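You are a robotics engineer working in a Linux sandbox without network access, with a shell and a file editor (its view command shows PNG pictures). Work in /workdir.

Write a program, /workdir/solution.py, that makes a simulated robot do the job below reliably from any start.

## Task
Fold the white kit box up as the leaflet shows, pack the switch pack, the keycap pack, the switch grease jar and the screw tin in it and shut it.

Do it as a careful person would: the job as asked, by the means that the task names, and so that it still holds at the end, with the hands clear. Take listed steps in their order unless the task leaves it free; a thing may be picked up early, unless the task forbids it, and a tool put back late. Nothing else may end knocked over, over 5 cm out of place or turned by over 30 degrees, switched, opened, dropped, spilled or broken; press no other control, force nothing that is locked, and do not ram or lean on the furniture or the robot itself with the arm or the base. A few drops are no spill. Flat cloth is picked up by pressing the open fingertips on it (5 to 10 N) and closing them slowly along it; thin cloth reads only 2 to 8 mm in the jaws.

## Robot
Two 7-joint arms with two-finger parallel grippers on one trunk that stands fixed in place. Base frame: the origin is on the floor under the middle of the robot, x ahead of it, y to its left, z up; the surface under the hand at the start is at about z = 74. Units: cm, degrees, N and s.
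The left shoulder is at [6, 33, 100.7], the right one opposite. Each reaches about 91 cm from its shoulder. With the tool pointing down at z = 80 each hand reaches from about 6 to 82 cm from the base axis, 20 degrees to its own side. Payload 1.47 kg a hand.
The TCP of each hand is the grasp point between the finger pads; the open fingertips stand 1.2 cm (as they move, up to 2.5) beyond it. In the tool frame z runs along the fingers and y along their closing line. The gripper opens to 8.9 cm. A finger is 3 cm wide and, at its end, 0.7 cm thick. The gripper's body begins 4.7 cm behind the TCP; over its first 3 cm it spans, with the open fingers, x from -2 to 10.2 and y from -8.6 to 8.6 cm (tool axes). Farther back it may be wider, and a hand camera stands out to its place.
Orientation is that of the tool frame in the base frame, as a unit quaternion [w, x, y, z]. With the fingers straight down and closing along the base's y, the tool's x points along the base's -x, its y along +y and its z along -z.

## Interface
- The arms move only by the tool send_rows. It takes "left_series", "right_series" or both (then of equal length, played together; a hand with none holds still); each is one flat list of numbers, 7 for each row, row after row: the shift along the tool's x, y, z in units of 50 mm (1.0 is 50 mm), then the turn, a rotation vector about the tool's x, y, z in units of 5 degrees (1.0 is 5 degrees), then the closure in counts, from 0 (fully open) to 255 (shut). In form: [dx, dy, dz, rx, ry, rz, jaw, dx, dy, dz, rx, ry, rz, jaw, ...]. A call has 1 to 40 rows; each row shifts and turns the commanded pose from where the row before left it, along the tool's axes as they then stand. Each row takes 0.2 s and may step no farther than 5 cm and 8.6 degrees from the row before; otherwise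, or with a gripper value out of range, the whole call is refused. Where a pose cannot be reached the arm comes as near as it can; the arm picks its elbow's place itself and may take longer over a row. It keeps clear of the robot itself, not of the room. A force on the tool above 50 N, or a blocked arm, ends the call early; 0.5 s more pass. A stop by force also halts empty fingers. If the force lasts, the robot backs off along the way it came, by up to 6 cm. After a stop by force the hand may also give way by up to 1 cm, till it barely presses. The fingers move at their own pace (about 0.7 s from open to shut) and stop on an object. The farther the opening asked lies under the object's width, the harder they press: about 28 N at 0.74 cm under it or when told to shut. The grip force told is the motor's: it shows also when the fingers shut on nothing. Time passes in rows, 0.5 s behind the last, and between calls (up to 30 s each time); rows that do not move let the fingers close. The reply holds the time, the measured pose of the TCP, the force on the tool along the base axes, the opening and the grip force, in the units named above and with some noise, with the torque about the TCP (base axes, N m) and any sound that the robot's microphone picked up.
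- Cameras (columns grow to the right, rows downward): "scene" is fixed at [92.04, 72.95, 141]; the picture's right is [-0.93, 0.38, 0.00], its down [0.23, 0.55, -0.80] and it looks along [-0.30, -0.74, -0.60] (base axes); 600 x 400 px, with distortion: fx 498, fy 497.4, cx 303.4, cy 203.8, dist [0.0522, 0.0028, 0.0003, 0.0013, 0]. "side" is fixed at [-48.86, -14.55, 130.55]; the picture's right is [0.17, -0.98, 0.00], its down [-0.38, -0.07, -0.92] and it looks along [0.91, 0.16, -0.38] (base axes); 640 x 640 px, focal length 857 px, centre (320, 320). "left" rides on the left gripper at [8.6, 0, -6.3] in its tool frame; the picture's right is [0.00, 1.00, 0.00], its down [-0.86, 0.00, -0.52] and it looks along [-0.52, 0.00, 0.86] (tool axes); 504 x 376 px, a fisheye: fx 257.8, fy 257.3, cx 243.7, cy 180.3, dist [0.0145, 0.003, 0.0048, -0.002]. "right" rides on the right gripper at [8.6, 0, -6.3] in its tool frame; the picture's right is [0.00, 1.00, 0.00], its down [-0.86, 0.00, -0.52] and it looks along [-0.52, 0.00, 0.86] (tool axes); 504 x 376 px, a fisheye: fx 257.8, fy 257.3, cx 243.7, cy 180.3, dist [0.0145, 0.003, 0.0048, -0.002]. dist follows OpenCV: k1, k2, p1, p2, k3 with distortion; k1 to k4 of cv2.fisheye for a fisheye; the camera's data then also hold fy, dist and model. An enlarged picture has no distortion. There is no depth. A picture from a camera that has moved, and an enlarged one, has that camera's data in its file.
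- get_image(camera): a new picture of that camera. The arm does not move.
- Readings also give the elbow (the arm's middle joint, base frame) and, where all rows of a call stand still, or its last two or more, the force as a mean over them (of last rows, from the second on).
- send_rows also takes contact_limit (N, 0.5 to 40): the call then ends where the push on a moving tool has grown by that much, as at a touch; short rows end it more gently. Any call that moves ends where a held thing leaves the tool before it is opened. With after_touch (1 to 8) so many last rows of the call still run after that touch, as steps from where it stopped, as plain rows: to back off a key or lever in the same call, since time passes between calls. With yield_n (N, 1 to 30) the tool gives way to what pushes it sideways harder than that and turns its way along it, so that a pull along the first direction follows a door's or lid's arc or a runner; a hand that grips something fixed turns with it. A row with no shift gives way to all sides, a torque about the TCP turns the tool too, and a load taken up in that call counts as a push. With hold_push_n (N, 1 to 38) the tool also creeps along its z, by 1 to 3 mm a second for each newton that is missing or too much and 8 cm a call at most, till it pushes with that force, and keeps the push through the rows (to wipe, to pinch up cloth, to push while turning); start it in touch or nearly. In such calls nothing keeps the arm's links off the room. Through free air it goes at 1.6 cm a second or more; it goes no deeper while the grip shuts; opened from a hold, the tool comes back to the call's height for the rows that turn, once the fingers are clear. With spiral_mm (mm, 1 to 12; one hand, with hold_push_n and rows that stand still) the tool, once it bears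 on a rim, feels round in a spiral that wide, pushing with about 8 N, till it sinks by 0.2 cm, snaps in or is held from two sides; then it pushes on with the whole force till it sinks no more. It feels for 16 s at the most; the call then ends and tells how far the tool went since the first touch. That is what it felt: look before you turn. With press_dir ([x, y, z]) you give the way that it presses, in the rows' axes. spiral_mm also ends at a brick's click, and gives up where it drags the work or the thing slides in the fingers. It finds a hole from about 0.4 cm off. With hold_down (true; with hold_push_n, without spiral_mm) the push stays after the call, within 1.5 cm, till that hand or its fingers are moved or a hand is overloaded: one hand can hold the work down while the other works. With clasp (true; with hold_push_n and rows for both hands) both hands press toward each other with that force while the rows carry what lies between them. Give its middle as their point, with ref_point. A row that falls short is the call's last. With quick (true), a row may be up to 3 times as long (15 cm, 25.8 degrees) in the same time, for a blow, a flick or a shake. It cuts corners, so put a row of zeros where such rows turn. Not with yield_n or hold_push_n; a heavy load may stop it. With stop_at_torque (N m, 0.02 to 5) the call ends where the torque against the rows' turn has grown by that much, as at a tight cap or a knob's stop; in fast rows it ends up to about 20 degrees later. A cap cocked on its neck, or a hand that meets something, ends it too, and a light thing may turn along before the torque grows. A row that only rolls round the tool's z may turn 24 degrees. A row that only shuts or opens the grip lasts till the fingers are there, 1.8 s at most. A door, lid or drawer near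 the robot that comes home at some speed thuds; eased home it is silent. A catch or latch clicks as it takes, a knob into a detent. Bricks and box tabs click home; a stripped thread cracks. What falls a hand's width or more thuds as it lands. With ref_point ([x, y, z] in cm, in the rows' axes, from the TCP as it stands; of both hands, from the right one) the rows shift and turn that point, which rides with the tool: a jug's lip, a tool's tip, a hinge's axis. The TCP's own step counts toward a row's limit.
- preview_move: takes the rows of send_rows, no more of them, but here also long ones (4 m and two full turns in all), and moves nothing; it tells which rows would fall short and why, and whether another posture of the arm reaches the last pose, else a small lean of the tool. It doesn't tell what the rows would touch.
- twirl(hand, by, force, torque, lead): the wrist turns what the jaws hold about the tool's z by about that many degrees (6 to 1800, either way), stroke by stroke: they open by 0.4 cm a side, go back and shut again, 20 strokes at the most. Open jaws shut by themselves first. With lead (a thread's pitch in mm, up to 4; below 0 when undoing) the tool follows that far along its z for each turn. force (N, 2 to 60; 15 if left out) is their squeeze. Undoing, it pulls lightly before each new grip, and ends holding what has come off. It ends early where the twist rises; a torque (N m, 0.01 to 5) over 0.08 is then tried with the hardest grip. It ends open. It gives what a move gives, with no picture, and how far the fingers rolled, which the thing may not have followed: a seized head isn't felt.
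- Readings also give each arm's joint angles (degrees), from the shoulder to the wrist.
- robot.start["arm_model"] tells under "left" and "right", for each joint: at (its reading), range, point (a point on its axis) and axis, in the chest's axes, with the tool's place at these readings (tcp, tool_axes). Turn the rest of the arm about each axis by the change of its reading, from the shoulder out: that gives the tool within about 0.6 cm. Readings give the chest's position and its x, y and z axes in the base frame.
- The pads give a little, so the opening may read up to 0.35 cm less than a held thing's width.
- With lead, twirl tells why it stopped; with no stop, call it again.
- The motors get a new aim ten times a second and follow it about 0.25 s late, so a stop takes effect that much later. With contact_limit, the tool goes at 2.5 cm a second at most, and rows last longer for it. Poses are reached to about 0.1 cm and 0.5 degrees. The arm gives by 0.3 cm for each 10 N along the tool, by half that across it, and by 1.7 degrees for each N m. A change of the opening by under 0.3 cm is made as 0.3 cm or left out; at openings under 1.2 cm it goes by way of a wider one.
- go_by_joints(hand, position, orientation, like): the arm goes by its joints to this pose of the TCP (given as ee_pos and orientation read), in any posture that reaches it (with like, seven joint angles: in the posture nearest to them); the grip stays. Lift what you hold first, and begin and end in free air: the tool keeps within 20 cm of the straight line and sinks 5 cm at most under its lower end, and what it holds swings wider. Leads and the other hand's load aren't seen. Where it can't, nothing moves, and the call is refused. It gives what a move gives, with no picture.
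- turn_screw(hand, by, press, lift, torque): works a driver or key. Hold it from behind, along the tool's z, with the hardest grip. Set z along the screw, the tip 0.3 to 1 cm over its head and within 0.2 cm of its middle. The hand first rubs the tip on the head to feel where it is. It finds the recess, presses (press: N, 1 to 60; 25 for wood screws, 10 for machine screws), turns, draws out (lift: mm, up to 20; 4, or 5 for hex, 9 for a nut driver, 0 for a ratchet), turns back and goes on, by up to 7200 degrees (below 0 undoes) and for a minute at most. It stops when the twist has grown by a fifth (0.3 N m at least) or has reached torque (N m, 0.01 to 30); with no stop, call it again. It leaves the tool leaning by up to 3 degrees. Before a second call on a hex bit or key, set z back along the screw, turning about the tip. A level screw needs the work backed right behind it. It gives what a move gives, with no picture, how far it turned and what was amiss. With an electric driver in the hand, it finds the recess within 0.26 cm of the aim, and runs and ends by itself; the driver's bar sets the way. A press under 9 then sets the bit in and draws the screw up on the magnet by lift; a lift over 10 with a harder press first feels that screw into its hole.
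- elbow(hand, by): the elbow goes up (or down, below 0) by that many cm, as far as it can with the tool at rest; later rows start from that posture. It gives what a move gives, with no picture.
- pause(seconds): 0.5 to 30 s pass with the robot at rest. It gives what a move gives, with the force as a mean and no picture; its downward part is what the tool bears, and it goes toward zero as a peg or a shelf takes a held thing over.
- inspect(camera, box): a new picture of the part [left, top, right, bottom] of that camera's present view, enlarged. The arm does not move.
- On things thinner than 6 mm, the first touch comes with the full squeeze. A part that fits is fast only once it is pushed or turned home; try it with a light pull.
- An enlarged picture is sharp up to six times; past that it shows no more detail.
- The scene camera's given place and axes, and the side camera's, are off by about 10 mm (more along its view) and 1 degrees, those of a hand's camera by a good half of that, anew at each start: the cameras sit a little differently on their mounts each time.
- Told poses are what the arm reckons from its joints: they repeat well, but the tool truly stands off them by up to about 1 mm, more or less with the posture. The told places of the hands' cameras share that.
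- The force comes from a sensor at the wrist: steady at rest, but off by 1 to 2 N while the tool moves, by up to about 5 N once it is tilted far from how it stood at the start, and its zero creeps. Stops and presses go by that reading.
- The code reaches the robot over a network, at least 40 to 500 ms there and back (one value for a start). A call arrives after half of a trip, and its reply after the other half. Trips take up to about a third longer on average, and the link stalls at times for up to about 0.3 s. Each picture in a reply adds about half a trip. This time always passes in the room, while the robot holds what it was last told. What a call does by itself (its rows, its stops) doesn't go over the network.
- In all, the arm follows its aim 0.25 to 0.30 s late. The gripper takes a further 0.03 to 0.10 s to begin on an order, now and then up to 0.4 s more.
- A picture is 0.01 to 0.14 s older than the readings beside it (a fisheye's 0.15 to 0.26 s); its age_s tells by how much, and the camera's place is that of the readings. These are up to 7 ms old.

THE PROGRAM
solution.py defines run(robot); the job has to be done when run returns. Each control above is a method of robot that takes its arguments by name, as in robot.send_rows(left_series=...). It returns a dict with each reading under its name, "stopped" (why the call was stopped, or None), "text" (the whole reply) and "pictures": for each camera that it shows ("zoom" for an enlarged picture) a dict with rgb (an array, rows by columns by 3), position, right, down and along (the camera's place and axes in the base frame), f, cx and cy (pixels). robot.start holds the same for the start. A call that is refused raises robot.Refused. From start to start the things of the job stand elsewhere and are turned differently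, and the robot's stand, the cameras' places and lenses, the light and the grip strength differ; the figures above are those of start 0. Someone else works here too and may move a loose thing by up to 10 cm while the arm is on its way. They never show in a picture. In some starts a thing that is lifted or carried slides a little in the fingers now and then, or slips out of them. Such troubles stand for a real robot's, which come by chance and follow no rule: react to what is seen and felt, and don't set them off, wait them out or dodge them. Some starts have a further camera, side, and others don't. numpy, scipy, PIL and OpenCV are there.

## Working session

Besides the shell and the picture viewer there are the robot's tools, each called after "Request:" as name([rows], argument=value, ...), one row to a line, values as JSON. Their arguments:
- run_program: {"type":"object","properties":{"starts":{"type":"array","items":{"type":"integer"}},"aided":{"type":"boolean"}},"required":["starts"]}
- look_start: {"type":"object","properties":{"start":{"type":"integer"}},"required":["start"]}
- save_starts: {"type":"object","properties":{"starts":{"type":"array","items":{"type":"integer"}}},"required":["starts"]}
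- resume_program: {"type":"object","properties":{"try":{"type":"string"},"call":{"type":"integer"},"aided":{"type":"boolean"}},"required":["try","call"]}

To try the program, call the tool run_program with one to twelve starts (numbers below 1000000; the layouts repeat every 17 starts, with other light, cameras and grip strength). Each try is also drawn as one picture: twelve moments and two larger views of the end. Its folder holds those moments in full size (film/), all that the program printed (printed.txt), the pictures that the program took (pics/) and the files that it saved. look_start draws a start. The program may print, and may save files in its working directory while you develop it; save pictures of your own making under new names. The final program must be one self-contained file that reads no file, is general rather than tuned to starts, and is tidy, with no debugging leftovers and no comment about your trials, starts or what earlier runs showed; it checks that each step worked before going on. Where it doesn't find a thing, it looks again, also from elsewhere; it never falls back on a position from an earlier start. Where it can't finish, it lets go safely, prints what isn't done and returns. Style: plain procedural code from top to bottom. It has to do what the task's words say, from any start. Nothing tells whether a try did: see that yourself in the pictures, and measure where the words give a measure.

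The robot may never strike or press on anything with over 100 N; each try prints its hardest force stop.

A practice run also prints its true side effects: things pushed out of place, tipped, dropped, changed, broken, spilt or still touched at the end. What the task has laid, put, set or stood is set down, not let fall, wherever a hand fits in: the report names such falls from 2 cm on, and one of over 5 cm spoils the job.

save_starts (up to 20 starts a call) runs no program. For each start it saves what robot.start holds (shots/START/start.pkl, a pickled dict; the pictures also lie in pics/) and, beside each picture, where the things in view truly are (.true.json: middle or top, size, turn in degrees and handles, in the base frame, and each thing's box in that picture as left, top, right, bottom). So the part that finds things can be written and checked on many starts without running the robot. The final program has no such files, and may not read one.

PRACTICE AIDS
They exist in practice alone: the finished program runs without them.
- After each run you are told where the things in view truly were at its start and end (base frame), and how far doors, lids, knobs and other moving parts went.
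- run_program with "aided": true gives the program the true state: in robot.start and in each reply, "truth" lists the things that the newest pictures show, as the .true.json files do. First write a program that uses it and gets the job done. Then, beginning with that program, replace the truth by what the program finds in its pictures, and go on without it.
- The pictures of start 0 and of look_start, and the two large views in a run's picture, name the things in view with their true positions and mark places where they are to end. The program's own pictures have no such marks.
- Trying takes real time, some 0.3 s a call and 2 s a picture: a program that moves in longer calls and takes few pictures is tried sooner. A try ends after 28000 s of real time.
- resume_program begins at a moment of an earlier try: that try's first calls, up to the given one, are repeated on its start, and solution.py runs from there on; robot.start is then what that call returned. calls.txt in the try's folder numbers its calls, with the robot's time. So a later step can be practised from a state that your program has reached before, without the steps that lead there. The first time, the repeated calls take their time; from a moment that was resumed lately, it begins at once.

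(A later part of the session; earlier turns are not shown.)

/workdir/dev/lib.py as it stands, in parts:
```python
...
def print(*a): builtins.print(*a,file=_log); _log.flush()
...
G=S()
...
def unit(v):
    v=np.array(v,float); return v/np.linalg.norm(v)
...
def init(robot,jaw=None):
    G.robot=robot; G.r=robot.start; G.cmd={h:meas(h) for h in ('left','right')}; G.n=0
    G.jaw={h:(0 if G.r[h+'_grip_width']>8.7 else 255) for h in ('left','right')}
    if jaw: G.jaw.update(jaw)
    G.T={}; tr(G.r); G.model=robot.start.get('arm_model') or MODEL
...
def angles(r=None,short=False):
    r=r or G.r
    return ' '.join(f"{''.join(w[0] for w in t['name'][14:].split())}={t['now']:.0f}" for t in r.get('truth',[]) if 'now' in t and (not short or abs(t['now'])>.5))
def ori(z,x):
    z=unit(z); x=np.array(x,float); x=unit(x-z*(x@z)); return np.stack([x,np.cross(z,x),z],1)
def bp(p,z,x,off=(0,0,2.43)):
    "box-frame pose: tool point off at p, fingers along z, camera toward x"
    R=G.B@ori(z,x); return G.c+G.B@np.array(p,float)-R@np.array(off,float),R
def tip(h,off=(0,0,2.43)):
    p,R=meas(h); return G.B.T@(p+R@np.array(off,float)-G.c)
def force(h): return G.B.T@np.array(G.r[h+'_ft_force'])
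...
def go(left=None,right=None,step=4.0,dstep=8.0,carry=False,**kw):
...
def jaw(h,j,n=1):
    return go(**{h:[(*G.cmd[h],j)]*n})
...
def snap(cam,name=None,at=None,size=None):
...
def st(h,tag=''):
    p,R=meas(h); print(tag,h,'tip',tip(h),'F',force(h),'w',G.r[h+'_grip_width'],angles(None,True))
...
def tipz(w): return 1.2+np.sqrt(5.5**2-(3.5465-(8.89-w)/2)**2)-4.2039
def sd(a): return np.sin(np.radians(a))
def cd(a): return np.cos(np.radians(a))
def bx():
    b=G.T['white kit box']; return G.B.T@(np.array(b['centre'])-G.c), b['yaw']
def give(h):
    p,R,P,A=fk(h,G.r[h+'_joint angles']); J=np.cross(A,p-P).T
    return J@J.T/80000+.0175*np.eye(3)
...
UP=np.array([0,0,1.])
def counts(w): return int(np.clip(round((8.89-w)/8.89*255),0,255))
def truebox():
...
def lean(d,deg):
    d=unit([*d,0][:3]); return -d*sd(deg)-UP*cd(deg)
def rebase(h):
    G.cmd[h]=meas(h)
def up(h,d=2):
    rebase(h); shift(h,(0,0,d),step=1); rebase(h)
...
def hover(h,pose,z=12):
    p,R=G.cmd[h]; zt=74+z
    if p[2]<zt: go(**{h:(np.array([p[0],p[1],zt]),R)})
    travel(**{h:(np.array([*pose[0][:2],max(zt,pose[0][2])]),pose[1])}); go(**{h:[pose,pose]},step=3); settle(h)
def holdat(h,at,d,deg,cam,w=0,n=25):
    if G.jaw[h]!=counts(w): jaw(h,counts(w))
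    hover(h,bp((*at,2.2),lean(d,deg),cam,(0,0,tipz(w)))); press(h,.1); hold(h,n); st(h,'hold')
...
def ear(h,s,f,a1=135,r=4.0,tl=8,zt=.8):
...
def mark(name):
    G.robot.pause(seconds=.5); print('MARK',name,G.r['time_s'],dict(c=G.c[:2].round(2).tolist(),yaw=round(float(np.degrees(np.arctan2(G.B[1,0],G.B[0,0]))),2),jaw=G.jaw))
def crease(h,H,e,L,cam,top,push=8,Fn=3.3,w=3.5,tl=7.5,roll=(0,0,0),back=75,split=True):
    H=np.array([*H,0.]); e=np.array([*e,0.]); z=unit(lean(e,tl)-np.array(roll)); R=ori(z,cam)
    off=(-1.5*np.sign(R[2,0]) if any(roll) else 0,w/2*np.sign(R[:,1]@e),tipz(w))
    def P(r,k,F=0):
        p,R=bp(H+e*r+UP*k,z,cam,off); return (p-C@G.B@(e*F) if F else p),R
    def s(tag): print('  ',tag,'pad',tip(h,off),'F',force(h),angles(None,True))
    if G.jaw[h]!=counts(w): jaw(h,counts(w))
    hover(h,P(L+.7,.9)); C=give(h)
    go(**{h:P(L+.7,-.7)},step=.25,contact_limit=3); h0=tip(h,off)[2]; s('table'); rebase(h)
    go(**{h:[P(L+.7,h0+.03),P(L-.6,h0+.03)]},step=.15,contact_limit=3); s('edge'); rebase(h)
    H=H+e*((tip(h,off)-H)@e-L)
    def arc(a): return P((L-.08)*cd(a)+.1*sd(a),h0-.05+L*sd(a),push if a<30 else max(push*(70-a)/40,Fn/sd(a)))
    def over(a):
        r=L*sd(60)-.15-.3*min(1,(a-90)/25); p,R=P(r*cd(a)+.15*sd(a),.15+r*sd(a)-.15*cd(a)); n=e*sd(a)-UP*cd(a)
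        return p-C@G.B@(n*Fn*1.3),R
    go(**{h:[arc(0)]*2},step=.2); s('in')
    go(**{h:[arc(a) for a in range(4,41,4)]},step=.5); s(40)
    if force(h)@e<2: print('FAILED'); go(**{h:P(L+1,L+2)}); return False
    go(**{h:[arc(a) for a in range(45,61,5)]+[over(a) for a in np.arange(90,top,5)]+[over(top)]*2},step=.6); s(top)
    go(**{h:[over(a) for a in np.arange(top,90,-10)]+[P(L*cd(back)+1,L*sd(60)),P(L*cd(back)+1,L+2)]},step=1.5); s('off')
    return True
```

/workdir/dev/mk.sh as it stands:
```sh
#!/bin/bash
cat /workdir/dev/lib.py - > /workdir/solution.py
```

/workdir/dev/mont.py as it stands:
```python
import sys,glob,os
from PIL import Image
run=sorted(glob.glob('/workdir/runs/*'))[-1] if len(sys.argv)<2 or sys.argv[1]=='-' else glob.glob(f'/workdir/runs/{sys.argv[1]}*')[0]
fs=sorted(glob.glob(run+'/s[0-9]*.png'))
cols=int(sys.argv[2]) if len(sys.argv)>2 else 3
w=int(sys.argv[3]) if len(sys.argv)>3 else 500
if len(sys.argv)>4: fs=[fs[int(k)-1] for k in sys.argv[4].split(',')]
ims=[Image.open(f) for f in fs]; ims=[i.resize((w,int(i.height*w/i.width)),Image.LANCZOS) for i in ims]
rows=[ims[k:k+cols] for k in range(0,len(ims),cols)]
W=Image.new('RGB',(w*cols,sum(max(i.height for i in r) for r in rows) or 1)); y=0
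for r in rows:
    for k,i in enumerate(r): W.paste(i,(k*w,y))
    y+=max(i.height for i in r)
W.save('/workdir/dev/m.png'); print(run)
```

Request:
run_program(starts=[7], aided=true)

```text
start 7: the program ran to its end; ended at 166 s after 95 calls; force stops 0; side effects: none; picture: runs/018_start7/film.png
truly, at the start (base frame, cm): white kit box middle [44.2, -10.4, 74.1], turned -136.0 degrees; switch pack middle [61.3, 1.4, 74.9], turned -37.0 degrees; white kit box inside top [44.3, -10.5, 74.3], turned -136.0 degrees; keycap pack middle [64.4, 8.9, 74.8], turned 129.0 degrees; switch grease jar middle [72.3, 13.4, 75.0], turned -65.0 degrees; screw tin middle [78.7, 18.2, 74.8], turned -49.0 degrees; white kit box right back ear middle [41.2, -25.3, 74.1], turned to 0.0 degrees (shut 90.0, open 0.0); white kit box back wall middle [50.2, -16.5, 74.1], turned to -0.0 degrees (shut 90.0, open 0.0); white kit box right side middle [35.2, -19.2, 74.1], turned to 0.0 degrees (shut 90.0, open 0.0); white kit box right lid wing middle [47.8, -30.5, 74.1], turned to 0.0 degrees (shut 90.0, open 0.0); white kit box lid middle [55.8, -22.3, 74.1], turned to -0.0 degrees (shut 90.0, open 0.0); white kit box front wall middle [38.2, -4.3, 74.1], turned to -0.0 degrees (shut 90.0, open 0.0); white kit box right front ear middle [29.1, -12.9, 74.1], turned to -0.0 degrees (shut 90.0, open 0.0); white kit box wall top middle [36.3, -2.3, 74.1], turned to -0.0 degrees (shut 90.0, open 0.0); white kit box left back ear middle [59.1, -7.7, 74.1], turned to 0.0 degrees (shut 90.0, open 0.0); white kit box left side middle [53.2, -1.6, 74.1], turned to 0.0 degrees (shut 90.0, open 0.0)
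truly, at the end (base frame, cm): white kit box middle [44.2, -10.4, 74.1], turned -136.0 degrees; switch pack middle [61.3, 1.4, 74.9], turned -37.0 degrees; white kit box inside top [44.3, -10.5, 74.3], turned -136.0 degrees; keycap pack middle [64.4, 8.9, 74.8], turned 129.0 degrees; switch grease jar middle [72.3, 13.4, 75.0], turned -65.0 degrees; screw tin middle [78.7, 18.2, 74.8], turned -49.0 degrees; white kit box right side middle [35.2, -19.2, 74.2], turned to 0.1 degrees (shut 90.0, open 0.0); white kit box left side middle [53.2, -1.6, 74.2], turned to 0.1 degrees (shut 90.0, open 0.0); white kit box right back ear middle [41.2, -25.3, 74.2], turned to 0.1 degrees (shut 90.0, open 0.0); white kit box left back ear middle [59.1, -7.7, 74.2], turned to 0.1 degrees (shut 90.0, open 0.0); white kit box right front ear middle [29.1, -12.9, 74.2], turned to 0.0 degrees (shut 90.0, open 0.0); white kit box left front ear middle [47.0, 4.6, 74.2], turned to 0.0 degrees (shut 90.0, open 0.0); white kit box back wall middle [50.2, -16.5, 74.2], turned to 0.0 degrees (shut 90.0, open 0.0); white kit box right lid wing middle [47.8, -30.5, 74.2], turned to 0.0 degrees (shut 90.0, open 0.0); white kit box front wall middle [38.2, -4.3, 74.2], turned to 0.0 degrees (shut 90.0, open 0.0); white kit box left lid wing middle [64.2, -14.5, 74.2], turned to 0.0 degrees (shut 90.0, open 0.0)
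truly, parts that move: white kit box right back ear turns from 90 (shut) to 0 (open) degrees: 0 at the start, 0 to 0.1 on the way, 0.1 at the end; white kit box back wall turns from 90 (shut) to 0 (open) degrees: -0 at the start, -0 to 0.1 on the way, 0 at the end; white kit box right side turns from 90 (shut) to 0 (open) degrees: 0 at the start, -0.1 to 0.1 on the way, 0.1 at the end; white kit box right lid wing turns from 90 (shut) to 0 (open) degrees: 0 at the start, 0 to 0 on the way, 0 at the end; white kit box lid turns from 90 (shut) to 0 (open) degrees: -0 at the start, -0.1 to -0 on the way, -0.1 at the end; white kit box front wall turns from 90 (shut) to 0 (open) degrees: -0 at the start, -0 to -0 on the way, 0 at the end; white kit box right front ear turns from 90 (shut) to 0 (open) degrees: -0 at the start, -0 to -0 on the way, 0 at the end; white kit box wall top turns from 90 (shut) to 0 (open) degrees: -0 at the start, -0 to -0 on the way, -0 at the end
```

```bash
cd /workdir; d=$(ls -d runs/* | tail -1); cat $d/log.txt; tail -1 $d/calls.txt; python3 dev/mont.py - 3 500
```

```text
box [44.2, -10.4, 74.1] -135.6 
hold left tip [-4.49  0.03  0.75] F [ 1.63 -0.2  24.3 ] w 0.0 
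   table pad [15.7  -0.11  0.13] F [ 0.35 -0.07  0.8 ] 
   edge pad [14.88  0.08  0.21] F [-0.85  0.56  1.5 ] 
   in pad [14.6   0.07  0.32] F [ 5.31 -0.58  7.9 ] 
   40 pad [13.43  0.06  3.31] F [-0.5   0.21  0.3 ] 
FAILED
 left tip [-4.5   0.02  0.75] F [ 1.41  0.01 24.  ] w 0.0 
box [44.2, -10.4, 74.1] -135.6 
hold right tip [4.6 0.  0.8] F [-1.13 -0.15 27.9 ] w 0.0 
   table pad [-15.68  -0.07   0.13] F [ 0.15 -0.42  0.3 ] 
   edge pad [-14.83   0.1    0.34] F [ 0.29 -0.85  2.3 ] 
   in pad [-14.53   0.19   0.36] F [-3.88 -0.96  6.1 ] 
   40 pad [-13.18   0.05   2.94] F [ 0.14 -0.14  0.2 ] 
FAILED
 right tip [4.6 0.  0.8] F [-2.27  0.4  23.2 ] w 0.0 
MARK sides 72.6 {'c': [44.2, -10.4], 'yaw': -135.6, 'jaw': {'left': 155, 'right': 255}}
ear45 left tip [-8.68 -9.7   0.86] F [ 0.07 -0.07  0.1 ] w 0.0 
ear90 left tip [-6.15 -6.87  0.84] F [ 0.14 -0.14  0.1 ] w 0.0 
ear135 left tip [-6.02 -4.06  0.8 ] F [-0.07 -0.07  0.3 ] w 0.0 
off left tip [-7.83 -8.62  8.83] F [ 0.14 -0.14 -0.1 ] w 0.0 
ear45 left tip [-8.64  9.75  0.87] F [ 0.14 -0.28  0.1 ] w 0.0 
ear90 left tip [-6.16  6.96  0.88] F [ 0.07 -0.21  0.  ] w 0.0 
ear135 left tip [-6.05  4.14  0.89] F [ 0.07  0.07 -0.3 ] w 0.0 
off left tip [-7.87  8.7   8.88] F [ 0.57 -0.14 -0.1 ] w 0.0 
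snap 1 ear rs=0 bw=0 fw=0 rbe=0 rfe=0 lbe=0 wt=-0 llw=-0 ls=0 iw=-0
box [44.2, -10.4, 74.1] -135.6 
hold left tip [-4.51 -0.01  0.77] F [ 1.15 -1.54 25.  ] w 0.0 
ear45 right tip [ 8.7  -9.72  0.83] F [-0.28 -0.29  0.3 ] w 0.0 
ear90 right tip [ 6.18 -6.98  0.79] F [-0.14 -0.    0.  ] w 0.0 
ear135 right tip [ 6.04 -4.13  0.73] F [-0.21  0.07  0.1 ] w 0.0 
off right tip [ 7.9  -8.61  8.79] F [-0.21  0.07 -0.1 ] w 0.0 
ear45 right tip [8.66 9.8  0.81] F [-0.36  0.35  0.3 ] w 0.0 
ear90 right tip [6.11 6.99 0.81] F [-0.49 -0.08  0.4 ] w 0.0 
ear135 right tip [5.99 4.14 0.76] F [-0.64 -0.08  0.3 ] w 0.0 
off right tip [7.83 8.68 8.83] F [-0.28 -0.    0.2 ] w 0.0 
box [44.2, -10.4, 74.1] -135.6 
snap 2 ears rs=0 ls=0 rbe=0 lbe=0 rfe=0 lfe=0 bw=0 rlw=0 fw=0 llw=0
snap 3 ears rs=0 ls=0 rbe=0 lbe=0 rfe=0 lfe=0 bw=0 rlw=0 fw=0 llw=0
MARK ears 164.2 {'c': [44.2, -10.4], 'yaw': -135.6, 'jaw': {'left': 255, 'right': 255}}
95 166.1 s pause
/workdir/runs/018_start7
```

```bash
cd /workdir; head -12 runs/018_start7/calls.txt | tr '\n' ';'; dev/mk.sh <<'E'
def run(robot):
    init(robot); truebox()
    holdat('left',(-4.5,0),(-1,0),20,(-1,0,0),n=32)
    h='right'; H=np.array([10.15,0,0]); e=np.array([1,0,0.]); L=4.85
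    for kind,w,tl,fz in (('side',0,0,3),('side',0,-3,3),('side',0,2,3),('pad',8.3,2.6,3),('pad',5,5,3),('pad',5,5,8),('pad',3.5,7.5,3)):
        cam=(1,0,0) if kind=='side' else (0,-1,0)
        z=lean(e,tl); R=ori(z,cam)
        off=(-1.5,0,2.43) if kind=='side' else (0,w/2*np.sign(R[:,1]@e),tipz(w))
        def P(r,k,F=0,Z=0):
            p,R=bp(H+e*r+UP*k,z,cam,off); return (p-C@G.B@(e*F+UP*Z) if F or Z else p),R
        jaw(h,counts(w),3); hover(h,P(L+.4,.9),5); C=give(h)
        go(**{h:P(L+.4,-.8)},step=.25,contact_limit=3); h0=tip(h,off)[2]; rebase(h)
        go(right=[P(L+.4,h0-.03,0,fz)]*2); h0=tip(h,off)[2]; out=[f'{kind} {w} {tl} {fz}: z{h0:.2f} Fz{force(h)[2]:.1f}']
        for F in (4,8,12,16,20):
            go(right=[P(L-.05,h0,F,fz)]*2,step=.2); t=tip(h,off); f=force(h); out.append(f'{t[0]:.2f},{t[2]:.2f}:{f[0]:.0f},{f[2]:.0f}')
            if t[2]>h0+.2: break
        print(' | '.join(out),angles(None,True),bx()[0])
        go(right=[P(L+.3,h0+.05),P(L+.8,1.5)],step=.7); rebase(h)
E
```

```text
1 0.1 s get_image;2 1.3 s pause;3 2.8 s send_rows;4 10.5 s send_rows;5 12.0 s send_rows;6 12.9 s send_rows;7 14.6 s send_rows;8 15.5 s send_rows;9 17.2 s send_rows;10 18.5 s send_rows;11 20.8 s send_rows;12 22.2 s send_rows;
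```

Request:
run_program(starts=[7], aided=true)

```text
start 7: the program ran to its end; ended at 158 s after 101 calls; force stops 0; side effects: parts box is still touched; picture: runs/019_start7/film.png
truly, at the start (base frame, cm): white kit box middle [44.2, -10.4, 74.1], turned -136.0 degrees; switch pack middle [61.3, 1.4, 74.9], turned -37.0 degrees; white kit box inside top [44.3, -10.5, 74.3], turned -136.0 degrees; keycap pack middle [64.4, 8.9, 74.8], turned 129.0 degrees; switch grease jar middle [72.3, 13.4, 75.0], turned -65.0 degrees; screw tin middle [78.7, 18.2, 74.8], turned -49.0 degrees; white kit box right back ear middle [41.2, -25.3, 74.1], turned to 0.0 degrees (shut 90.0, open 0.0); white kit box back wall middle [50.2, -16.5, 74.1], turned to -0.0 degrees (shut 90.0, open 0.0); white kit box right side middle [35.2, -19.2, 74.1], turned to 0.0 degrees (shut 90.0, open 0.0); white kit box right lid wing middle [47.8, -30.5, 74.1], turned to 0.0 degrees (shut 90.0, open 0.0); white kit box lid middle [55.8, -22.3, 74.1], turned to -0.0 degrees (shut 90.0, open 0.0); white kit box front wall middle [38.2, -4.3, 74.1], turned to -0.0 degrees (shut 90.0, open 0.0); white kit box right front ear middle [29.1, -12.9, 74.1], turned to -0.0 degrees (shut 90.0, open 0.0); white kit box wall top middle [36.3, -2.3, 74.1], turned to -0.0 degrees (shut 90.0, open 0.0); white kit box left back ear middle [59.1, -7.7, 74.1], turned to 0.0 degrees (shut 90.0, open 0.0); white kit box left side middle [53.2, -1.6, 74.1], turned to 0.0 degrees (shut 90.0, open 0.0)
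truly, at the end (base frame, cm): white kit box middle [44.3, -10.3, 74.1], turned -136.0 degrees; switch pack middle [61.3, 1.4, 74.9], turned -37.0 degrees; white kit box inside top [44.4, -10.4, 74.3], turned -136.0 degrees; keycap pack middle [64.4, 8.9, 74.8], turned 129.0 degrees; switch grease jar middle [72.3, 13.4, 75.0], turned -65.0 degrees; screw tin middle [78.7, 18.2, 74.8], turned -49.0 degrees; white kit box right side middle [35.3, -19.1, 74.2], turned to 1.2 degrees (shut 90.0, open 0.0); white kit box left side middle [53.3, -1.5, 74.2], turned to 0.2 degrees (shut 90.0, open 0.0); white kit box right back ear middle [41.2, -25.1, 74.2], turned to 0.1 degrees (shut 90.0, open 0.0); white kit box right front ear middle [29.2, -12.8, 74.2], turned to -0.0 degrees (shut 90.0, open 0.0); white kit box back wall middle [50.3, -16.4, 74.1], turned to 0.1 degrees (shut 90.0, open 0.0); white kit box front wall middle [38.3, -4.1, 74.2], turned to 0.0 degrees (shut 90.0, open 0.0); white kit box left back ear middle [59.2, -7.6, 74.2], turned to 0.1 degrees (shut 90.0, open 0.0); white kit box left front ear middle [47.2, 4.7, 74.2], turned to 0.0 degrees (shut 90.0, open 0.0); white kit box wall top middle [36.4, -2.2, 74.2], turned to -0.0 degrees (shut 90.0, open 0.0); white kit box inner wall middle [34.5, -0.3, 74.2], turned to -0.0 degrees (shut 90.0, open 0.0)
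truly, parts that move: white kit box right back ear turns from 90 (shut) to 0 (open) degrees: 0 at the start, 0 to 0.1 on the way, 0.1 at the end; white kit box back wall turns from 90 (shut) to 0 (open) degrees: -0 at the start, -0 to 0.1 on the way, 0.1 at the end; white kit box right side turns from 90 (shut) to 0 (open) degrees: 0 at the start, 0 to 3.5 on the way, 1.2 at the end; white kit box right lid wing turns from 90 (shut) to 0 (open) degrees: 0 at the start, 0 to 0 on the way, 0 at the end; white kit box lid turns from 90 (shut) to 0 (open) degrees: -0 at the start, -0 to -0 on the way, -0 at the end; white kit box front wall turns from 90 (shut) to 0 (open) degrees: -0 at the start, -0 to -0 on the way, 0 at the end; white kit box right front ear turns from 90 (shut) to 0 (open) degrees: -0 at the start, -0 to -0 on the way, -0 at the end; white kit box wall top turns from 90 (shut) to 0 (open) degrees: -0 at the start, -0 to -0 on the way, -0 at the end
```

```bash
cd /workdir; d=$(ls -d runs/* | tail -1); cat $d/log.txt
```

```text
box [44.2, -10.4, 74.1] -135.6 
hold left tip [-4.5   0.03  0.74] F [ 0.99 -0.13 29.5 ] w 0.0 
side 0 0 3: z0.03 Fz4.2 | 14.91,0.02:4,4 | 14.90,0.02:7,4 | 14.90,0.02:9,3 | 14.89,0.02:12,2 | 14.89,0.02:16,2  [0.  0.  0.1]
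side 0 -3 3: z0.02 Fz4.1 | 15.00,0.01:4,4 | 14.89,-0.00:5,3 | 14.88,-0.00:9,3 | 14.88,0.00:12,2 | 14.87,0.00:16,2 rs=1 [0.  0.  0.1]
side 0 2 3: z0.12 Fz4.2 | 14.86,0.10:2,1 | 14.85,0.08:6,1 | 14.85,0.08:9,0 | 14.83,0.07:12,0 | 14.82,0.08:15,0 rs=1 [-0.07 -0.07  0.1 ]
pad 8.3 2.6 3: z0.03 Fz3.7 | 14.78,0.03:1,1 | 14.72,0.04:6,0 | 14.71,0.07:8,-0 | 14.66,0.10:11,-0 | 14.60,0.15:14,-0 rs=4 [-0.07 -0.07  0.1 ]
pad 5 5 3: z0.08 Fz5.0 | 14.77,0.08:1,-0 | 14.72,0.11:4,0 | 14.67,0.13:7,-0 | 14.64,0.18:9,-0 | 14.61,0.23:12,-0 rs=3 [-0.14 -0.    0.1 ]
pad 5 5 8: z-0.04 Fz8.8 | 15.24,0.03:9,14 | 14.70,0.06:4,8 | 14.67,0.05:6,7 | 14.66,0.06:7,3 | 14.60,0.05:11,4 rs=1 [-0.14 -0.    0.1 ]
pad 3.5 7.5 3: z0.07 Fz5.4 | 14.74,0.10:0,2 | 14.68,0.09:5,4 | 14.68,0.13:5,0 | 14.65,0.14:8,0 | 14.61,0.10:11,0 rs=1 [-0.14 -0.    0.1 ]
```

```bash
cd /workdir; python3 - <<'E'
s=open('dev/lib.py').read()
a=s.index("def crease(")
s=s[:a]+'''def crease(h,H,e,L,cam,top,push=9,Fn=3.3,w=0,tl=0,roll=(0,0,0),back=75,probe=False):
    H=np.array([*H,0.]); e=np.array([*e,0.]); z=unit(lean(e,tl)-np.array(roll)); R=ori(z,cam)
    off=(0,w/2*np.sign(R[:,1]@e),tipz(w)) if w else (-1.5*np.sign(R[:,0]@e),0,2.43)
    def P(r,k,F=0,Z=0):
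        p,R=bp(H+e*r+UP*k,z,cam,off); return (p-C@G.B@(e*F+UP*Z) if F or Z else p),R
    def s(tag): print('  ',tag,'pad',tip(h,off),'F',force(h),angles(None,True))
    if G.jaw[h]!=counts(w): jaw(h,counts(w))
    hover(h,P(L+.45,.9)); C=give(h)
    go(**{h:P(L+.45,-.7)},step=.25,contact_limit=3); h0=tip(h,off)[2]; s('table'); rebase(h)
    go(**{h:[P(L+.45,h0-.03,0,3)]*2}); h0=tip(h,off)[2]; s('press')
    go(**{h:[P(L-.05,h0,3,3),P(L-.1,h0,push,3),P(L-.1,h0,push,3)]},step=.2); s('in')
    H=H+e*((tip(h,off)-H)@e-L+.1)
    def arc(a): return P((L-.1)*cd(a)+.1*sd(a),h0+L*sd(a),push if a<30 else max(push*(70-a)/40,Fn/sd(a)))
    def over(a):
        r=L*sd(60)-.15-.3*min(1,(a-90)/25); p,R=P(r*cd(a)+.15*sd(a),.15+r*sd(a)-.15*cd(a)); n=e*sd(a)-UP*cd(a)
        return p-C@G.B@(n*Fn*1.3),R
    if probe:
        p,R=arc(1)
        for k in (0,.6,1.2,0): go(**{h:[(p+G.B@np.cross(UP,e)*k,R)]*2},step=.2); s(f'slide{k}')
        go(**{h:[P(L+.3,h0+.1),P(L+.8,1.5)]},step=.7); rebase(h); return
    go(**{h:[arc(a) for a in range(0,41,4)]},step=.5); s(40)
    if force(h)@e<2: print('FAILED'); go(**{h:P(L+1,L+2)}); return False
    go(**{h:[arc(a) for a in range(45,61,5)]+[over(a) for a in np.arange(90,top,5)]+[over(top)]*2},step=.6); s(top)
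    go(**{h:[over(a) for a in np.arange(top,90,-10)]+[P(L*cd(back)+1,L*sd(60)),P(L*cd(back)+1,L+2)]},step=1.5); s('off')
    return True
'''
open('dev/lib.py','w').write(s)
E
dev/mk.sh <<'E'
def run(robot):
    init(robot); truebox()
    holdat('left',(-4.5,0),(-1,0),20,(-1,0,0))
    crease('right',(10.15,0),(1,0),4.85,(0,-1,0),140,w=5,tl=5,probe=True)
    crease('right',(10.15,0),(1,0),4.85,(1,0,0),140,probe=True)
    a=crease('right',(10.15,0),(1,0),4.85,(1,0,0),140); st('left')
    up('left'); go(left=bp((-14,0,18),lean((-1,0),20),(-1,0,0))); truebox()
    holdat('right',(4.5,0),(1,0),20,(1,0,0))
    b=crease('left',(-10.15,0),(-1,0),4.85,(0,-1,0),140,w=5,tl=5); st('right')
    mark('sides'); jaw('left',255)
    if not (a and b): return
    ear('left',-1,-1); ear('left',-1,1); snap('scene','ear',(0,0,3),40)
    go(left=bp((-14,0,14),lean((-1,0),20),(-1,0,0)))
    up('right'); go(right=bp((14,0,14),lean((1,0),20),(1,0,0))); truebox()
    holdat('left',(-4.5,0),(-1,0),20,(-1,0,0))
    ear('right',1,-1); ear('right',1,1)
    go(right=bp((14,0,14),lean((1,0),20),(1,0,0)))
    up('left'); go(left=bp((-14,0,14),lean((-1,0),20),(-1,0,0))); truebox()
    snap('scene','ears',(0,0,3),40); snap('side','ears',(0,0,3),40)
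    mark('ears')
E
```

```text
(no output)
```

Request:
run_program(starts=[7], aided=true)

```text
start 7: the program ran to its end; ended at 213 s after 121 calls; force stops 0; side effects: none; picture: runs/020_start7/film.png
truly, at the start (base frame, cm): white kit box middle [44.2, -10.4, 74.1], turned -136.0 degrees; switch pack middle [61.3, 1.4, 74.9], turned -37.0 degrees; white kit box inside top [44.3, -10.5, 74.3], turned -136.0 degrees; keycap pack middle [64.4, 8.9, 74.8], turned 129.0 degrees; switch grease jar middle [72.3, 13.4, 75.0], turned -65.0 degrees; screw tin middle [78.7, 18.2, 74.8], turned -49.0 degrees; white kit box right back ear middle [41.2, -25.3, 74.1], turned to 0.0 degrees (shut 90.0, open 0.0); white kit box back wall middle [50.2, -16.5, 74.1], turned to -0.0 degrees (shut 90.0, open 0.0); white kit box right side middle [35.2, -19.2, 74.1], turned to 0.0 degrees (shut 90.0, open 0.0); white kit box right lid wing middle [47.8, -30.5, 74.1], turned to 0.0 degrees (shut 90.0, open 0.0); white kit box lid middle [55.8, -22.3, 74.1], turned to -0.0 degrees (shut 90.0, open 0.0); white kit box front wall middle [38.2, -4.3, 74.1], turned to -0.0 degrees (shut 90.0, open 0.0); white kit box right front ear middle [29.1, -12.9, 74.1], turned to -0.0 degrees (shut 90.0, open 0.0); white kit box wall top middle [36.3, -2.3, 74.1], turned to -0.0 degrees (shut 90.0, open 0.0); white kit box left back ear middle [59.1, -7.7, 74.1], turned to 0.0 degrees (shut 90.0, open 0.0); white kit box left side middle [53.2, -1.6, 74.1], turned to 0.0 degrees (shut 90.0, open 0.0)
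truly, at the end (base frame, cm): white kit box middle [44.4, -10.3, 74.1], turned -135.0 degrees; switch pack middle [61.3, 1.4, 74.9], turned -37.0 degrees; white kit box inside top [44.5, -10.4, 74.3], turned -135.0 degrees; keycap pack middle [64.4, 8.9, 74.8], turned 129.0 degrees; switch grease jar middle [72.3, 13.4, 75.0], turned -65.0 degrees; screw tin middle [78.7, 18.2, 74.8], turned -49.0 degrees; white kit box right side middle [36.7, -18.0, 76.5], turned to 72.4 degrees (shut 90.0, open 0.0); white kit box left side middle [53.3, -1.5, 74.7], turned to 12.9 degrees (shut 90.0, open 0.0); white kit box right back ear middle [43.1, -20.9, 77.2], turned to 73.6 degrees (shut 90.0, open 0.0); white kit box right front ear middle [33.9, -11.3, 77.3], turned to 72.6 degrees (shut 90.0, open 0.0); white kit box left back ear middle [59.3, -7.5, 74.7], turned to -0.7 degrees (shut 90.0, open 0.0); white kit box left front ear middle [47.1, 4.7, 74.7], turned to -0.3 degrees (shut 90.0, open 0.0); white kit box back wall middle [50.4, -16.4, 74.2], turned to 0.1 degrees (shut 90.0, open 0.0); white kit box right lid wing middle [48.2, -30.3, 74.2], turned to 0.0 degrees (shut 90.0, open 0.0); white kit box front wall middle [38.3, -4.2, 74.2], turned to 0.0 degrees (shut 90.0, open 0.0); white kit box left lid wing middle [64.4, -14.2, 74.2], turned to 0.0 degrees (shut 90.0, open 0.0)
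truly, parts that move: white kit box right back ear turns from 90 (shut) to 0 (open) degrees: 0 at the start, -8.4 to 142.1 on the way, 73.6 at the end; white kit box back wall turns from 90 (shut) to 0 (open) degrees: -0 at the start, -0 to 0.1 on the way, 0.1 at the end; white kit box right side turns from 90 (shut) to 0 (open) degrees: 0 at the start, 0 to 139.1 on the way, 72.4 at the end; white kit box right lid wing turns from 90 (shut) to 0 (open) degrees: 0 at the start, 0 to 0 on the way, 0 at the end; white kit box lid turns from 90 (shut) to 0 (open) degrees: -0 at the start, -0.1 to -0 on the way, -0.1 at the end; white kit box front wall turns from 90 (shut) to 0 (open) degrees: -0 at the start, -0 to -0 on the way, 0 at the end; white kit box right front ear turns from 90 (shut) to 0 (open) degrees: -0 at the start, -8.4 to 139.7 on the way, 72.6 at the end; white kit box wall top turns from 90 (shut) to 0 (open) degrees: -0 at the start, -0 to -0 on the way, -0 at the end
```

```bash
cd /workdir; d=$(ls -d runs/* | tail -1); cat $d/log.txt; tail -1 $d/calls.txt; python3 dev/mont.py - 3 500
```

```text
box [44.2, -10.4, 74.1] -135.6 
hold left tip [-4.49  0.03  0.75] F [ 1.63 -0.2  24.3 ] w 0.0 
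   table pad [15.48 -0.07  0.07] F [ 0.5  -0.07  1.2 ] 
   press pad [15.43 -0.02  0.08] F [ 0.8  -2.18  6.  ] 
   in pad [14.82  0.1   0.09] F [6.56 1.84 0.  ] 
   slide0 pad [14.78  0.11  0.16] F [ 8.9   1.37 -0.1 ] rs=1
   slide0.6 pad [14.74  0.42  0.21] F [ 7.47 -4.52  0.1 ] rs=2
   slide1.2 pad [14.69  0.98  0.2 ] F [ 5.98 -4.04  0.1 ] rs=1
   slide0 pad [14.16  0.09  0.43] F [-0.07 -0.07  0.3 ] 
   table pad [15.48 -0.07  0.03] F [-0.14 -0.    0.  ] 
   press pad [15.47 -0.01  0.03] F [ 0.5  -0.21  2.9 ] 
   in pad [14.73  0.07  0.03] F [5.28 1.96 0.7 ] 
   slide0 pad [14.73  0.06  0.04] F [9.18 1.37 0.2 ] 
   slide0.6 pad [14.7   0.42  0.02] F [ 8.05 -5.5   1.6 ] 
   slide1.2 pad [14.68  0.98  0.05] F [ 7.76 -4.94  1.1 ] 
   slide0 pad [14.64  0.26  0.16] F [ 8.08  4.68 -0.1 ] rs=1
   table pad [15.44 -0.    0.02] F [-0.14  0.28 -0.2 ] rs=1
   press pad [15.45 -0.03  0.01] F [0.42 0.   2.5 ] rs=1
   in pad [14.64  0.02  0.01] F [3.46 0.96 0.4 ] rs=1
   40 pad [13.57 -0.04  3.09] F [ 5.52 -0.65  0.1 ] rs=41
   140 pad [7.05 0.01 2.75] F [4.45 0.82 6.4 ] rs=139 rbe=-8 rfe=-8
   off pad [12.1  -0.03  6.8 ] F [0.07 0.21 0.  ] rs=72 rfe=-1 rbe=-1
 left tip [-4.79  0.04  0.72] F [-1.12 -0.72 25.2 ] w 0.0 rs=72 rfe=-1 rbe=-1
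box [44.4, -10.3, 74.1] -135.2 rs=72 rfe=-1 rbe=-1
hold right tip [4.55 0.01 0.8 ] F [-1.27 -0.15 26.5 ] w 0.0 rs=72 rbe=-1 rfe=-1
   table pad [-15.5   -0.04   0.07] F [ 0.85 -0.56  0.7 ] rs=72 rbe=-1 rfe=-1
   press pad [-15.5   -0.02   0.07] F [-1.27  0.28  2.8 ] rs=72 rbe=-1 rfe=-1
   in pad [-14.94  -0.03   0.06] F [-10.04  -0.88   2.2 ] rs=72 rbe=-1 rfe=-1
   40 pad [-13.74  -0.05   3.2 ] F [-6.22 -1.44  1.  ] ls=41 rs=72 rbe=-1 rfe=-1
   140 pad [-7.05  0.01  2.45] F [ 0.21 -0.07 -0.2 ] rs=72 ls=17 rbe=-1 rfe=-1
   off pad [-12.43   0.05   6.88] F [ 0.5  -0.21 -0.1 ] rs=72 ls=17 rbe=-1 rfe=-1
 right tip [4.59 0.01 0.79] F [-1.56  0.28 23.5 ] w 0.0 rs=72 ls=17 rbe=-1 rfe=-1
MARK sides 121.1 {'c': [44.4, -10.3], 'yaw': -135.2, 'jaw': {'left': 112, 'right': 255}}
ear45 left tip [-8.57 -9.69  0.77] F [ 0.14 -0.28  0.  ] w 0.0 lfe=-1 rs=72 rbe=-1 rfe=-1 ls=13
ear90 left tip [-6.08 -6.94  0.76] F [ 0.14 -0.14 -0.1 ] w 0.0 rs=72 lfe=-1 ls=13 rbe=-1 rfe=-1
ear135 left tip [-5.95 -4.07  0.78] F [-0.07 -0.5  -0.2 ] w 0.0 rs=72 ls=13 lfe=-1 rbe=-1 rfe=-1
off left tip [-7.8  -8.67  8.74] F [ 0.21 -0.07 -0.4 ] w 0.0 rs=72 rbe=-1 rfe=-1 lfe=-1 ls=13
ear45 left tip [-8.59  9.7   0.74] F [ 0.07  0.07 -0.1 ] w 0.0 lbe=-1 rs=72 rbe=-1 rfe=-1 ls=13
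ear90 left tip [-6.14  6.91  0.73] F [ 0.07 -0.07 -0.1 ] w 0.0 rs=72 lbe=-1 ls=13 rbe=-1 rfe=-1
ear135 left tip [-5.98  4.04  0.77] F [ 0.64 -0.21 -0.1 ] w 0.0 rs=72 ls=13 lbe=-1 rbe=-1 rfe=-1
off left tip [-7.77  8.62  8.75] F [-0.07 -0.21 -0.3 ] w 0.0 rs=72 rbe=-1 rfe=-1 lbe=-1 ls=13
snap 1 ear rs=72 rbe=-1 rfe=-1 bw=0 fw=0 lbe=-1 wt=-0 llw=0 ls=13 iw=-0
box [44.4, -10.3, 74.1] -135.2 rs=72 ls=13 rbe=-1 rfe=-1 lbe=-1
hold left tip [-4.54 -0.05  0.74] F [ 1.28 -1.27 25.1 ] w 0.0 ls=13 lbe=-1 rs=72 rbe=-1 rfe=-1
ear45 right tip [  8.56 -10.02   0.85] F [ 0.   -0.71  2.7 ] w 0.0 rfe=43 ls=13 rs=85 lbe=-1
ear90 right tip [ 6.1  -7.15  0.82] F [ 0.22 -0.92  0.4 ] w 0.0 rfe=98 ls=13 rs=91 lbe=-1 rbe=-1
ear135 right tip [ 5.89 -4.27  0.87] F [-1.2  -0.36  2.6 ] w 0.0 rfe=140 rs=92 ls=13 lbe=-1 rbe=-1
off right tip [ 7.73 -8.87  8.84] F [-0.07 -0.07  0.2 ] w 0.0 ls=13 rfe=73 lbe=-1 rs=72
ear45 right tip [8.64 9.87 0.82] F [-0.    0.99  0.6 ] w 0.0 rbe=43 ls=13 rs=83 lbe=-1
ear90 right tip [6.12 7.03 0.82] F [-0.29  1.13  1.2 ] w 0.0 rbe=95 ls=13 rs=91 lbe=-1
ear135 right tip [5.97 4.19 0.86] F [-1.21  1.06  2.5 ] w 0.0 rbe=142 rs=92 ls=13 rfe=73 lbe=-1
off right tip [7.81 8.68 8.7 ] F [-0.21  0.21  0.  ] w 0.0 ls=13 rbe=74 lbe=-1 rs=72 rfe=73
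box [44.4, -10.3, 74.1] -135.2 rs=72 rbe=74 ls=13 rfe=73 lbe=-1
snap 2 ears rs=72 ls=13 rbe=74 rfe=73 lbe=-1 lfe=-0 bw=0 rlw=0 fw=0 llw=0
snap 3 ears rs=72 ls=13 rbe=74 rfe=73 lbe=-1 lfe=-0 bw=0 rlw=0 fw=0 llw=0
MARK ears 210.7 {'c': [44.4, -10.3], 'yaw': -135.2, 'jaw': {'left': 255, 'right': 255}}
121 212.7 s pause
/workdir/runs/020_start7
```

```bash
cd /workdir; python3 - <<'E'
s=open('dev/lib.py').read()
a=s.index("def crease(")
s=s[:a]+'''def crease(h,H,e,L,cam,top,push=9,Fn=3.3,roll=(0,0,0),back=75,first=52):
    H=np.array([*H,0.]); e=np.array([*e,0.]); z=unit(-UP-np.array(roll)); R=ori(z,cam)
    off=(-1.5*np.sign(R[:,0]@e),0,2.43)
    def P(r,k,F=np.zeros(3)):
        p,R=bp(H+e*r+UP*k,z,cam,off); return p-C@G.B@F,R
    def s(tag): print('  ',tag,'pad',tip(h,off),'F',force(h),angles(None,True))
    D=lambda a:e*cd(a)+UP*sd(a); N=lambda a:e*sd(a)-UP*cd(a)
    if G.jaw[h]!=255: jaw(h,255)
    C=np.zeros((3,3)); hover(h,P(L+.45,.9)); C=give(h)
    go(**{h:P(L+.45,-.7)},step=.25,contact_limit=3); h0=tip(h,off)[2]; rebase(h)
    go(**{h:[P(L+.45,h0-.03,3*UP)]*2}); h0=tip(h,off)[2]; s('press')
    go(**{h:[P(L-.05,h0,3*e+3*UP)]+[P(L-.1,h0,push*e+3*UP)]*2},step=.2); s('in')
    H=H+e*((tip(h,off)-H)@e-L+.1)
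    go(**{h:[P((L-.1)*cd(a)+.1*sd(a),h0+(L-.1)*sd(a)+.1*(1-cd(a)),push*D(a)+Fn*min(1,a/15)*N(a)) for a in np.arange(0,first+1,4)]},step=.5); s(first)
    if force(h)@D(first)<3: print('FAILED'); go(**{h:P(L+1,L+2)}); return False
    go(**{h:[P(L*cd(first)+1,L*sd(first)-.3),P(L+.6,L*sd(22)),P(L+.6,.4)]},step=1); s('down')
    drop=L*sd(22)-.4; r=L*sd(62)-drop
    def over(a):
        q=min(L-.9,r+(a-90)/40); return P(q*cd(a)+.15*sd(a),.15+q*sd(a)-.15*cd(a),N(a)*Fn*L/q)
    go(**{h:[P(L*cd(a)+.15*sd(a),L*sd(a)-drop,e*Fn*1.6) for a in range(22,63,5)]+[over(a) for a in np.arange(90,top,5)]+[over(top)]*2},step=.6); s(top)
    go(**{h:[over(a) for a in np.arange(top,90,-10)]+[P(L*cd(back)+1,r),P(L*cd(back)+1,L+2)]},step=1.5); s('off')
    return True
'''
open('dev/lib.py','w').write(s)
E
dev/mk.sh <<'E'
def run(robot):
    init(robot); truebox()
    holdat('left',(-4.5,0),(-1,0),20,(-1,0,0))
    a=crease('right',(10.15,0),(1,0),4.85,(1,0,0),142); st('left')
    up('left'); go(left=bp((-14,0,18),lean((-1,0),20),(-1,0,0))); truebox()
    holdat('right',(4.5,0),(1,0),20,(1,0,0))
    b=crease('left',(-10.15,0),(-1,0),4.85,(-1,0,0),142); st('right')
    mark('sides')
    if not (a and b): return
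    ear('left',-1,-1); ear('left',-1,1)
    go(left=bp((-14,0,14),lean((-1,0),20),(-1,0,0)))
    up('right'); go(right=bp((14,0,14),lean((1,0),20),(1,0,0))); truebox()
    holdat('left',(-4.5,0),(-1,0),20,(-1,0,0))
    ear('right',1,-1); ear('right',1,1)
    go(right=bp((14,0,14),lean((1,0),20),(1,0,0)))
    up('left'); go(left=bp((-14,0,14),lean((-1,0),20),(-1,0,0))); truebox()
    snap('scene','ears',(0,0,3),40); snap('side','ears',(0,0,3),40)
    mark('ears')
E
```

```text
(no output)
```

Request:
run_program(starts=[7], aided=true)

```text
start 7: the program ran to its end; ended at 81 s after 41 calls; force stops 0; side effects: parts box is still touched; picture: runs/021_start7/film.png
truly, at the start (base frame, cm): white kit box middle [44.2, -10.4, 74.1], turned -136.0 degrees; switch pack middle [61.3, 1.4, 74.9], turned -37.0 degrees; white kit box inside top [44.3, -10.5, 74.3], turned -136.0 degrees; keycap pack middle [64.4, 8.9, 74.8], turned 129.0 degrees; switch grease jar middle [72.3, 13.4, 75.0], turned -65.0 degrees; screw tin middle [78.7, 18.2, 74.8], turned -49.0 degrees; white kit box right back ear middle [41.2, -25.3, 74.1], turned to 0.0 degrees (shut 90.0, open 0.0); white kit box back wall middle [50.2, -16.5, 74.1], turned to -0.0 degrees (shut 90.0, open 0.0); white kit box right side middle [35.2, -19.2, 74.1], turned to 0.0 degrees (shut 90.0, open 0.0); white kit box right lid wing middle [47.8, -30.5, 74.1], turned to 0.0 degrees (shut 90.0, open 0.0); white kit box lid middle [55.8, -22.3, 74.1], turned to -0.0 degrees (shut 90.0, open 0.0); white kit box front wall middle [38.2, -4.3, 74.1], turned to -0.0 degrees (shut 90.0, open 0.0); white kit box right front ear middle [29.1, -12.9, 74.1], turned to -0.0 degrees (shut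 90.0, open 0.0); white kit box wall top middle [36.3, -2.3, 74.1], turned to -0.0 degrees (shut 90.0, open 0.0); white kit box left back ear middle [59.1, -7.7, 74.1], turned to 0.0 degrees (shut 90.0, open 0.0); white kit box left side middle [53.2, -1.6, 74.1], turned to 0.0 degrees (shut 90.0, open 0.0)
truly, at the end (base frame, cm): white kit box middle [44.2, -10.4, 74.1], turned -136.0 degrees; switch pack middle [61.1, 1.1, 74.9], turned -45.0 degrees; white kit box inside top [44.3, -10.5, 74.3], turned -136.0 degrees; keycap pack middle [64.4, 8.9, 74.8], turned 129.0 degrees; switch grease jar middle [72.3, 13.4, 75.0], turned -65.0 degrees; screw tin middle [78.7, 18.2, 74.8], turned -49.0 degrees; white kit box right side middle [36.4, -18.0, 76.5], turned to 72.5 degrees (shut 90.0, open 0.0); white kit box left side middle [53.2, -1.6, 74.2], turned to 0.1 degrees (shut 90.0, open 0.0); white kit box right back ear middle [42.4, -24.1, 76.4], turned to -0.9 degrees (shut 90.0, open 0.0); white kit box right front ear middle [30.3, -11.8, 76.4], turned to -0.9 degrees (shut 90.0, open 0.0); white kit box back wall middle [50.2, -16.5, 74.1], turned to 0.1 degrees (shut 90.0, open 0.0); white kit box front wall middle [38.2, -4.3, 74.2], turned to 0.0 degrees (shut 90.0, open 0.0); white kit box wall top middle [36.3, -2.3, 74.2], turned to -0.0 degrees (shut 90.0, open 0.0); white kit box left back ear middle [59.1, -7.7, 74.2], turned to 0.1 degrees (shut 90.0, open 0.0); white kit box left front ear middle [47.0, 4.6, 74.2], turned to 0.0 degrees (shut 90.0, open 0.0); white kit box inner wall middle [34.4, -0.4, 74.2], turned to -0.0 degrees (shut 90.0, open 0.0)
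truly, parts that move: white kit box right back ear turns from 90 (shut) to 0 (open) degrees: 0 at the start, -10.3 to 0 on the way, -0.9 at the end; white kit box back wall turns from 90 (shut) to 0 (open) degrees: -0 at the start, -0 to 0.1 on the way, 0.1 at the end; white kit box right side turns from 90 (shut) to 0 (open) degrees: 0 at the start, 0 to 139.9 on the way, 72.5 at the end; white kit box right lid wing turns from 90 (shut) to 0 (open) degrees: 0 at the start, 0 to 0 on the way, 0 at the end; white kit box lid turns from 90 (shut) to 0 (open) degrees: -0 at the start, -0 to -0 on the way, -0 at the end; white kit box front wall turns from 90 (shut) to 0 (open) degrees: -0 at the start, -0 to -0 on the way, 0 at the end; white kit box right front ear turns from 90 (shut) to 0 (open) degrees: -0 at the start, -10.3 to -0 on the way, -0.9 at the end; white kit box wall top turns from 90 (shut) to 0 (open) degrees: -0 at the start, -0 to -0 on the way, -0 at the end
```

```bash
cd /workdir; d=$(ls -d runs/* | tail -1); grep -v '^ear[49]' $d/log.txt | cut -c1-130; tail -1 $d/calls.txt; python3 dev/mont.py - 2 600
```

```text
box [44.2, -10.4, 74.1] -135.6 
hold left tip [-4.5   0.05  0.74] F [ 1.41  0.44 23.9 ] w 0.0 
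   press pad [15.43  0.05  0.03] F [0.33 2.2  4.1 ] 
   in pad [14.91 -0.03  0.02] F [ 9.41 -0.11  3.8 ] 
   52 pad [13.16 -0.04  3.81] F [ 8.36 -1.04  5.3 ] rs=51
   down pad [15.62 -0.05  0.35] F [-0.14 -0.14  0.4 ] rs=22
   142 pad [7.22 0.07 2.74] F [6.   0.84 5.7 ] rs=140 rbe=-10 rfe=-10
   off pad [12.44 -0.03  6.86] F [-0.14 -0.14 -0.2 ] rs=72 rbe=-1 rfe=-1
 left tip [-4.53  0.05  0.73] F [ 0.78  0.22 23.7 ] w 0.0 rs=72 rbe=-1 rfe=-1
box [44.2, -10.4, 74.1] -135.8 rs=72 rbe=-1 rfe=-1
hold right tip [ 4.51 -0.    0.81] F [-1.56 -0.02 26.  ] w 0.0 rs=72 rbe=-1 rfe=-1
   settle left 1.01
   press pad [-15.58   0.17   1.92] F [-0.8   1.33  7.1 ] rs=72 rbe=-1 rfe=-1
   in pad [-13.96  -0.04   1.54] F [ 0.28  0.43 -0.1 ] rs=72 rbe=-1 rfe=-1
   52 pad [-11.37  -0.15   5.19] F [ 0.21 -0.07  0.  ] rs=72 rbe=-1 rfe=-1
FAILED
 right tip [ 4.51 -0.01  0.78] F [-2.05  0.18 23.  ] w 0.0 rs=72 rbe=-1 rfe=-1
MARK sides 79.5 {'c': [44.2, -10.4], 'yaw': -135.8, 'jaw': {'left': 255, 'right': 255}}
41 80.7 s pause
/workdir/runs/021_start7
```

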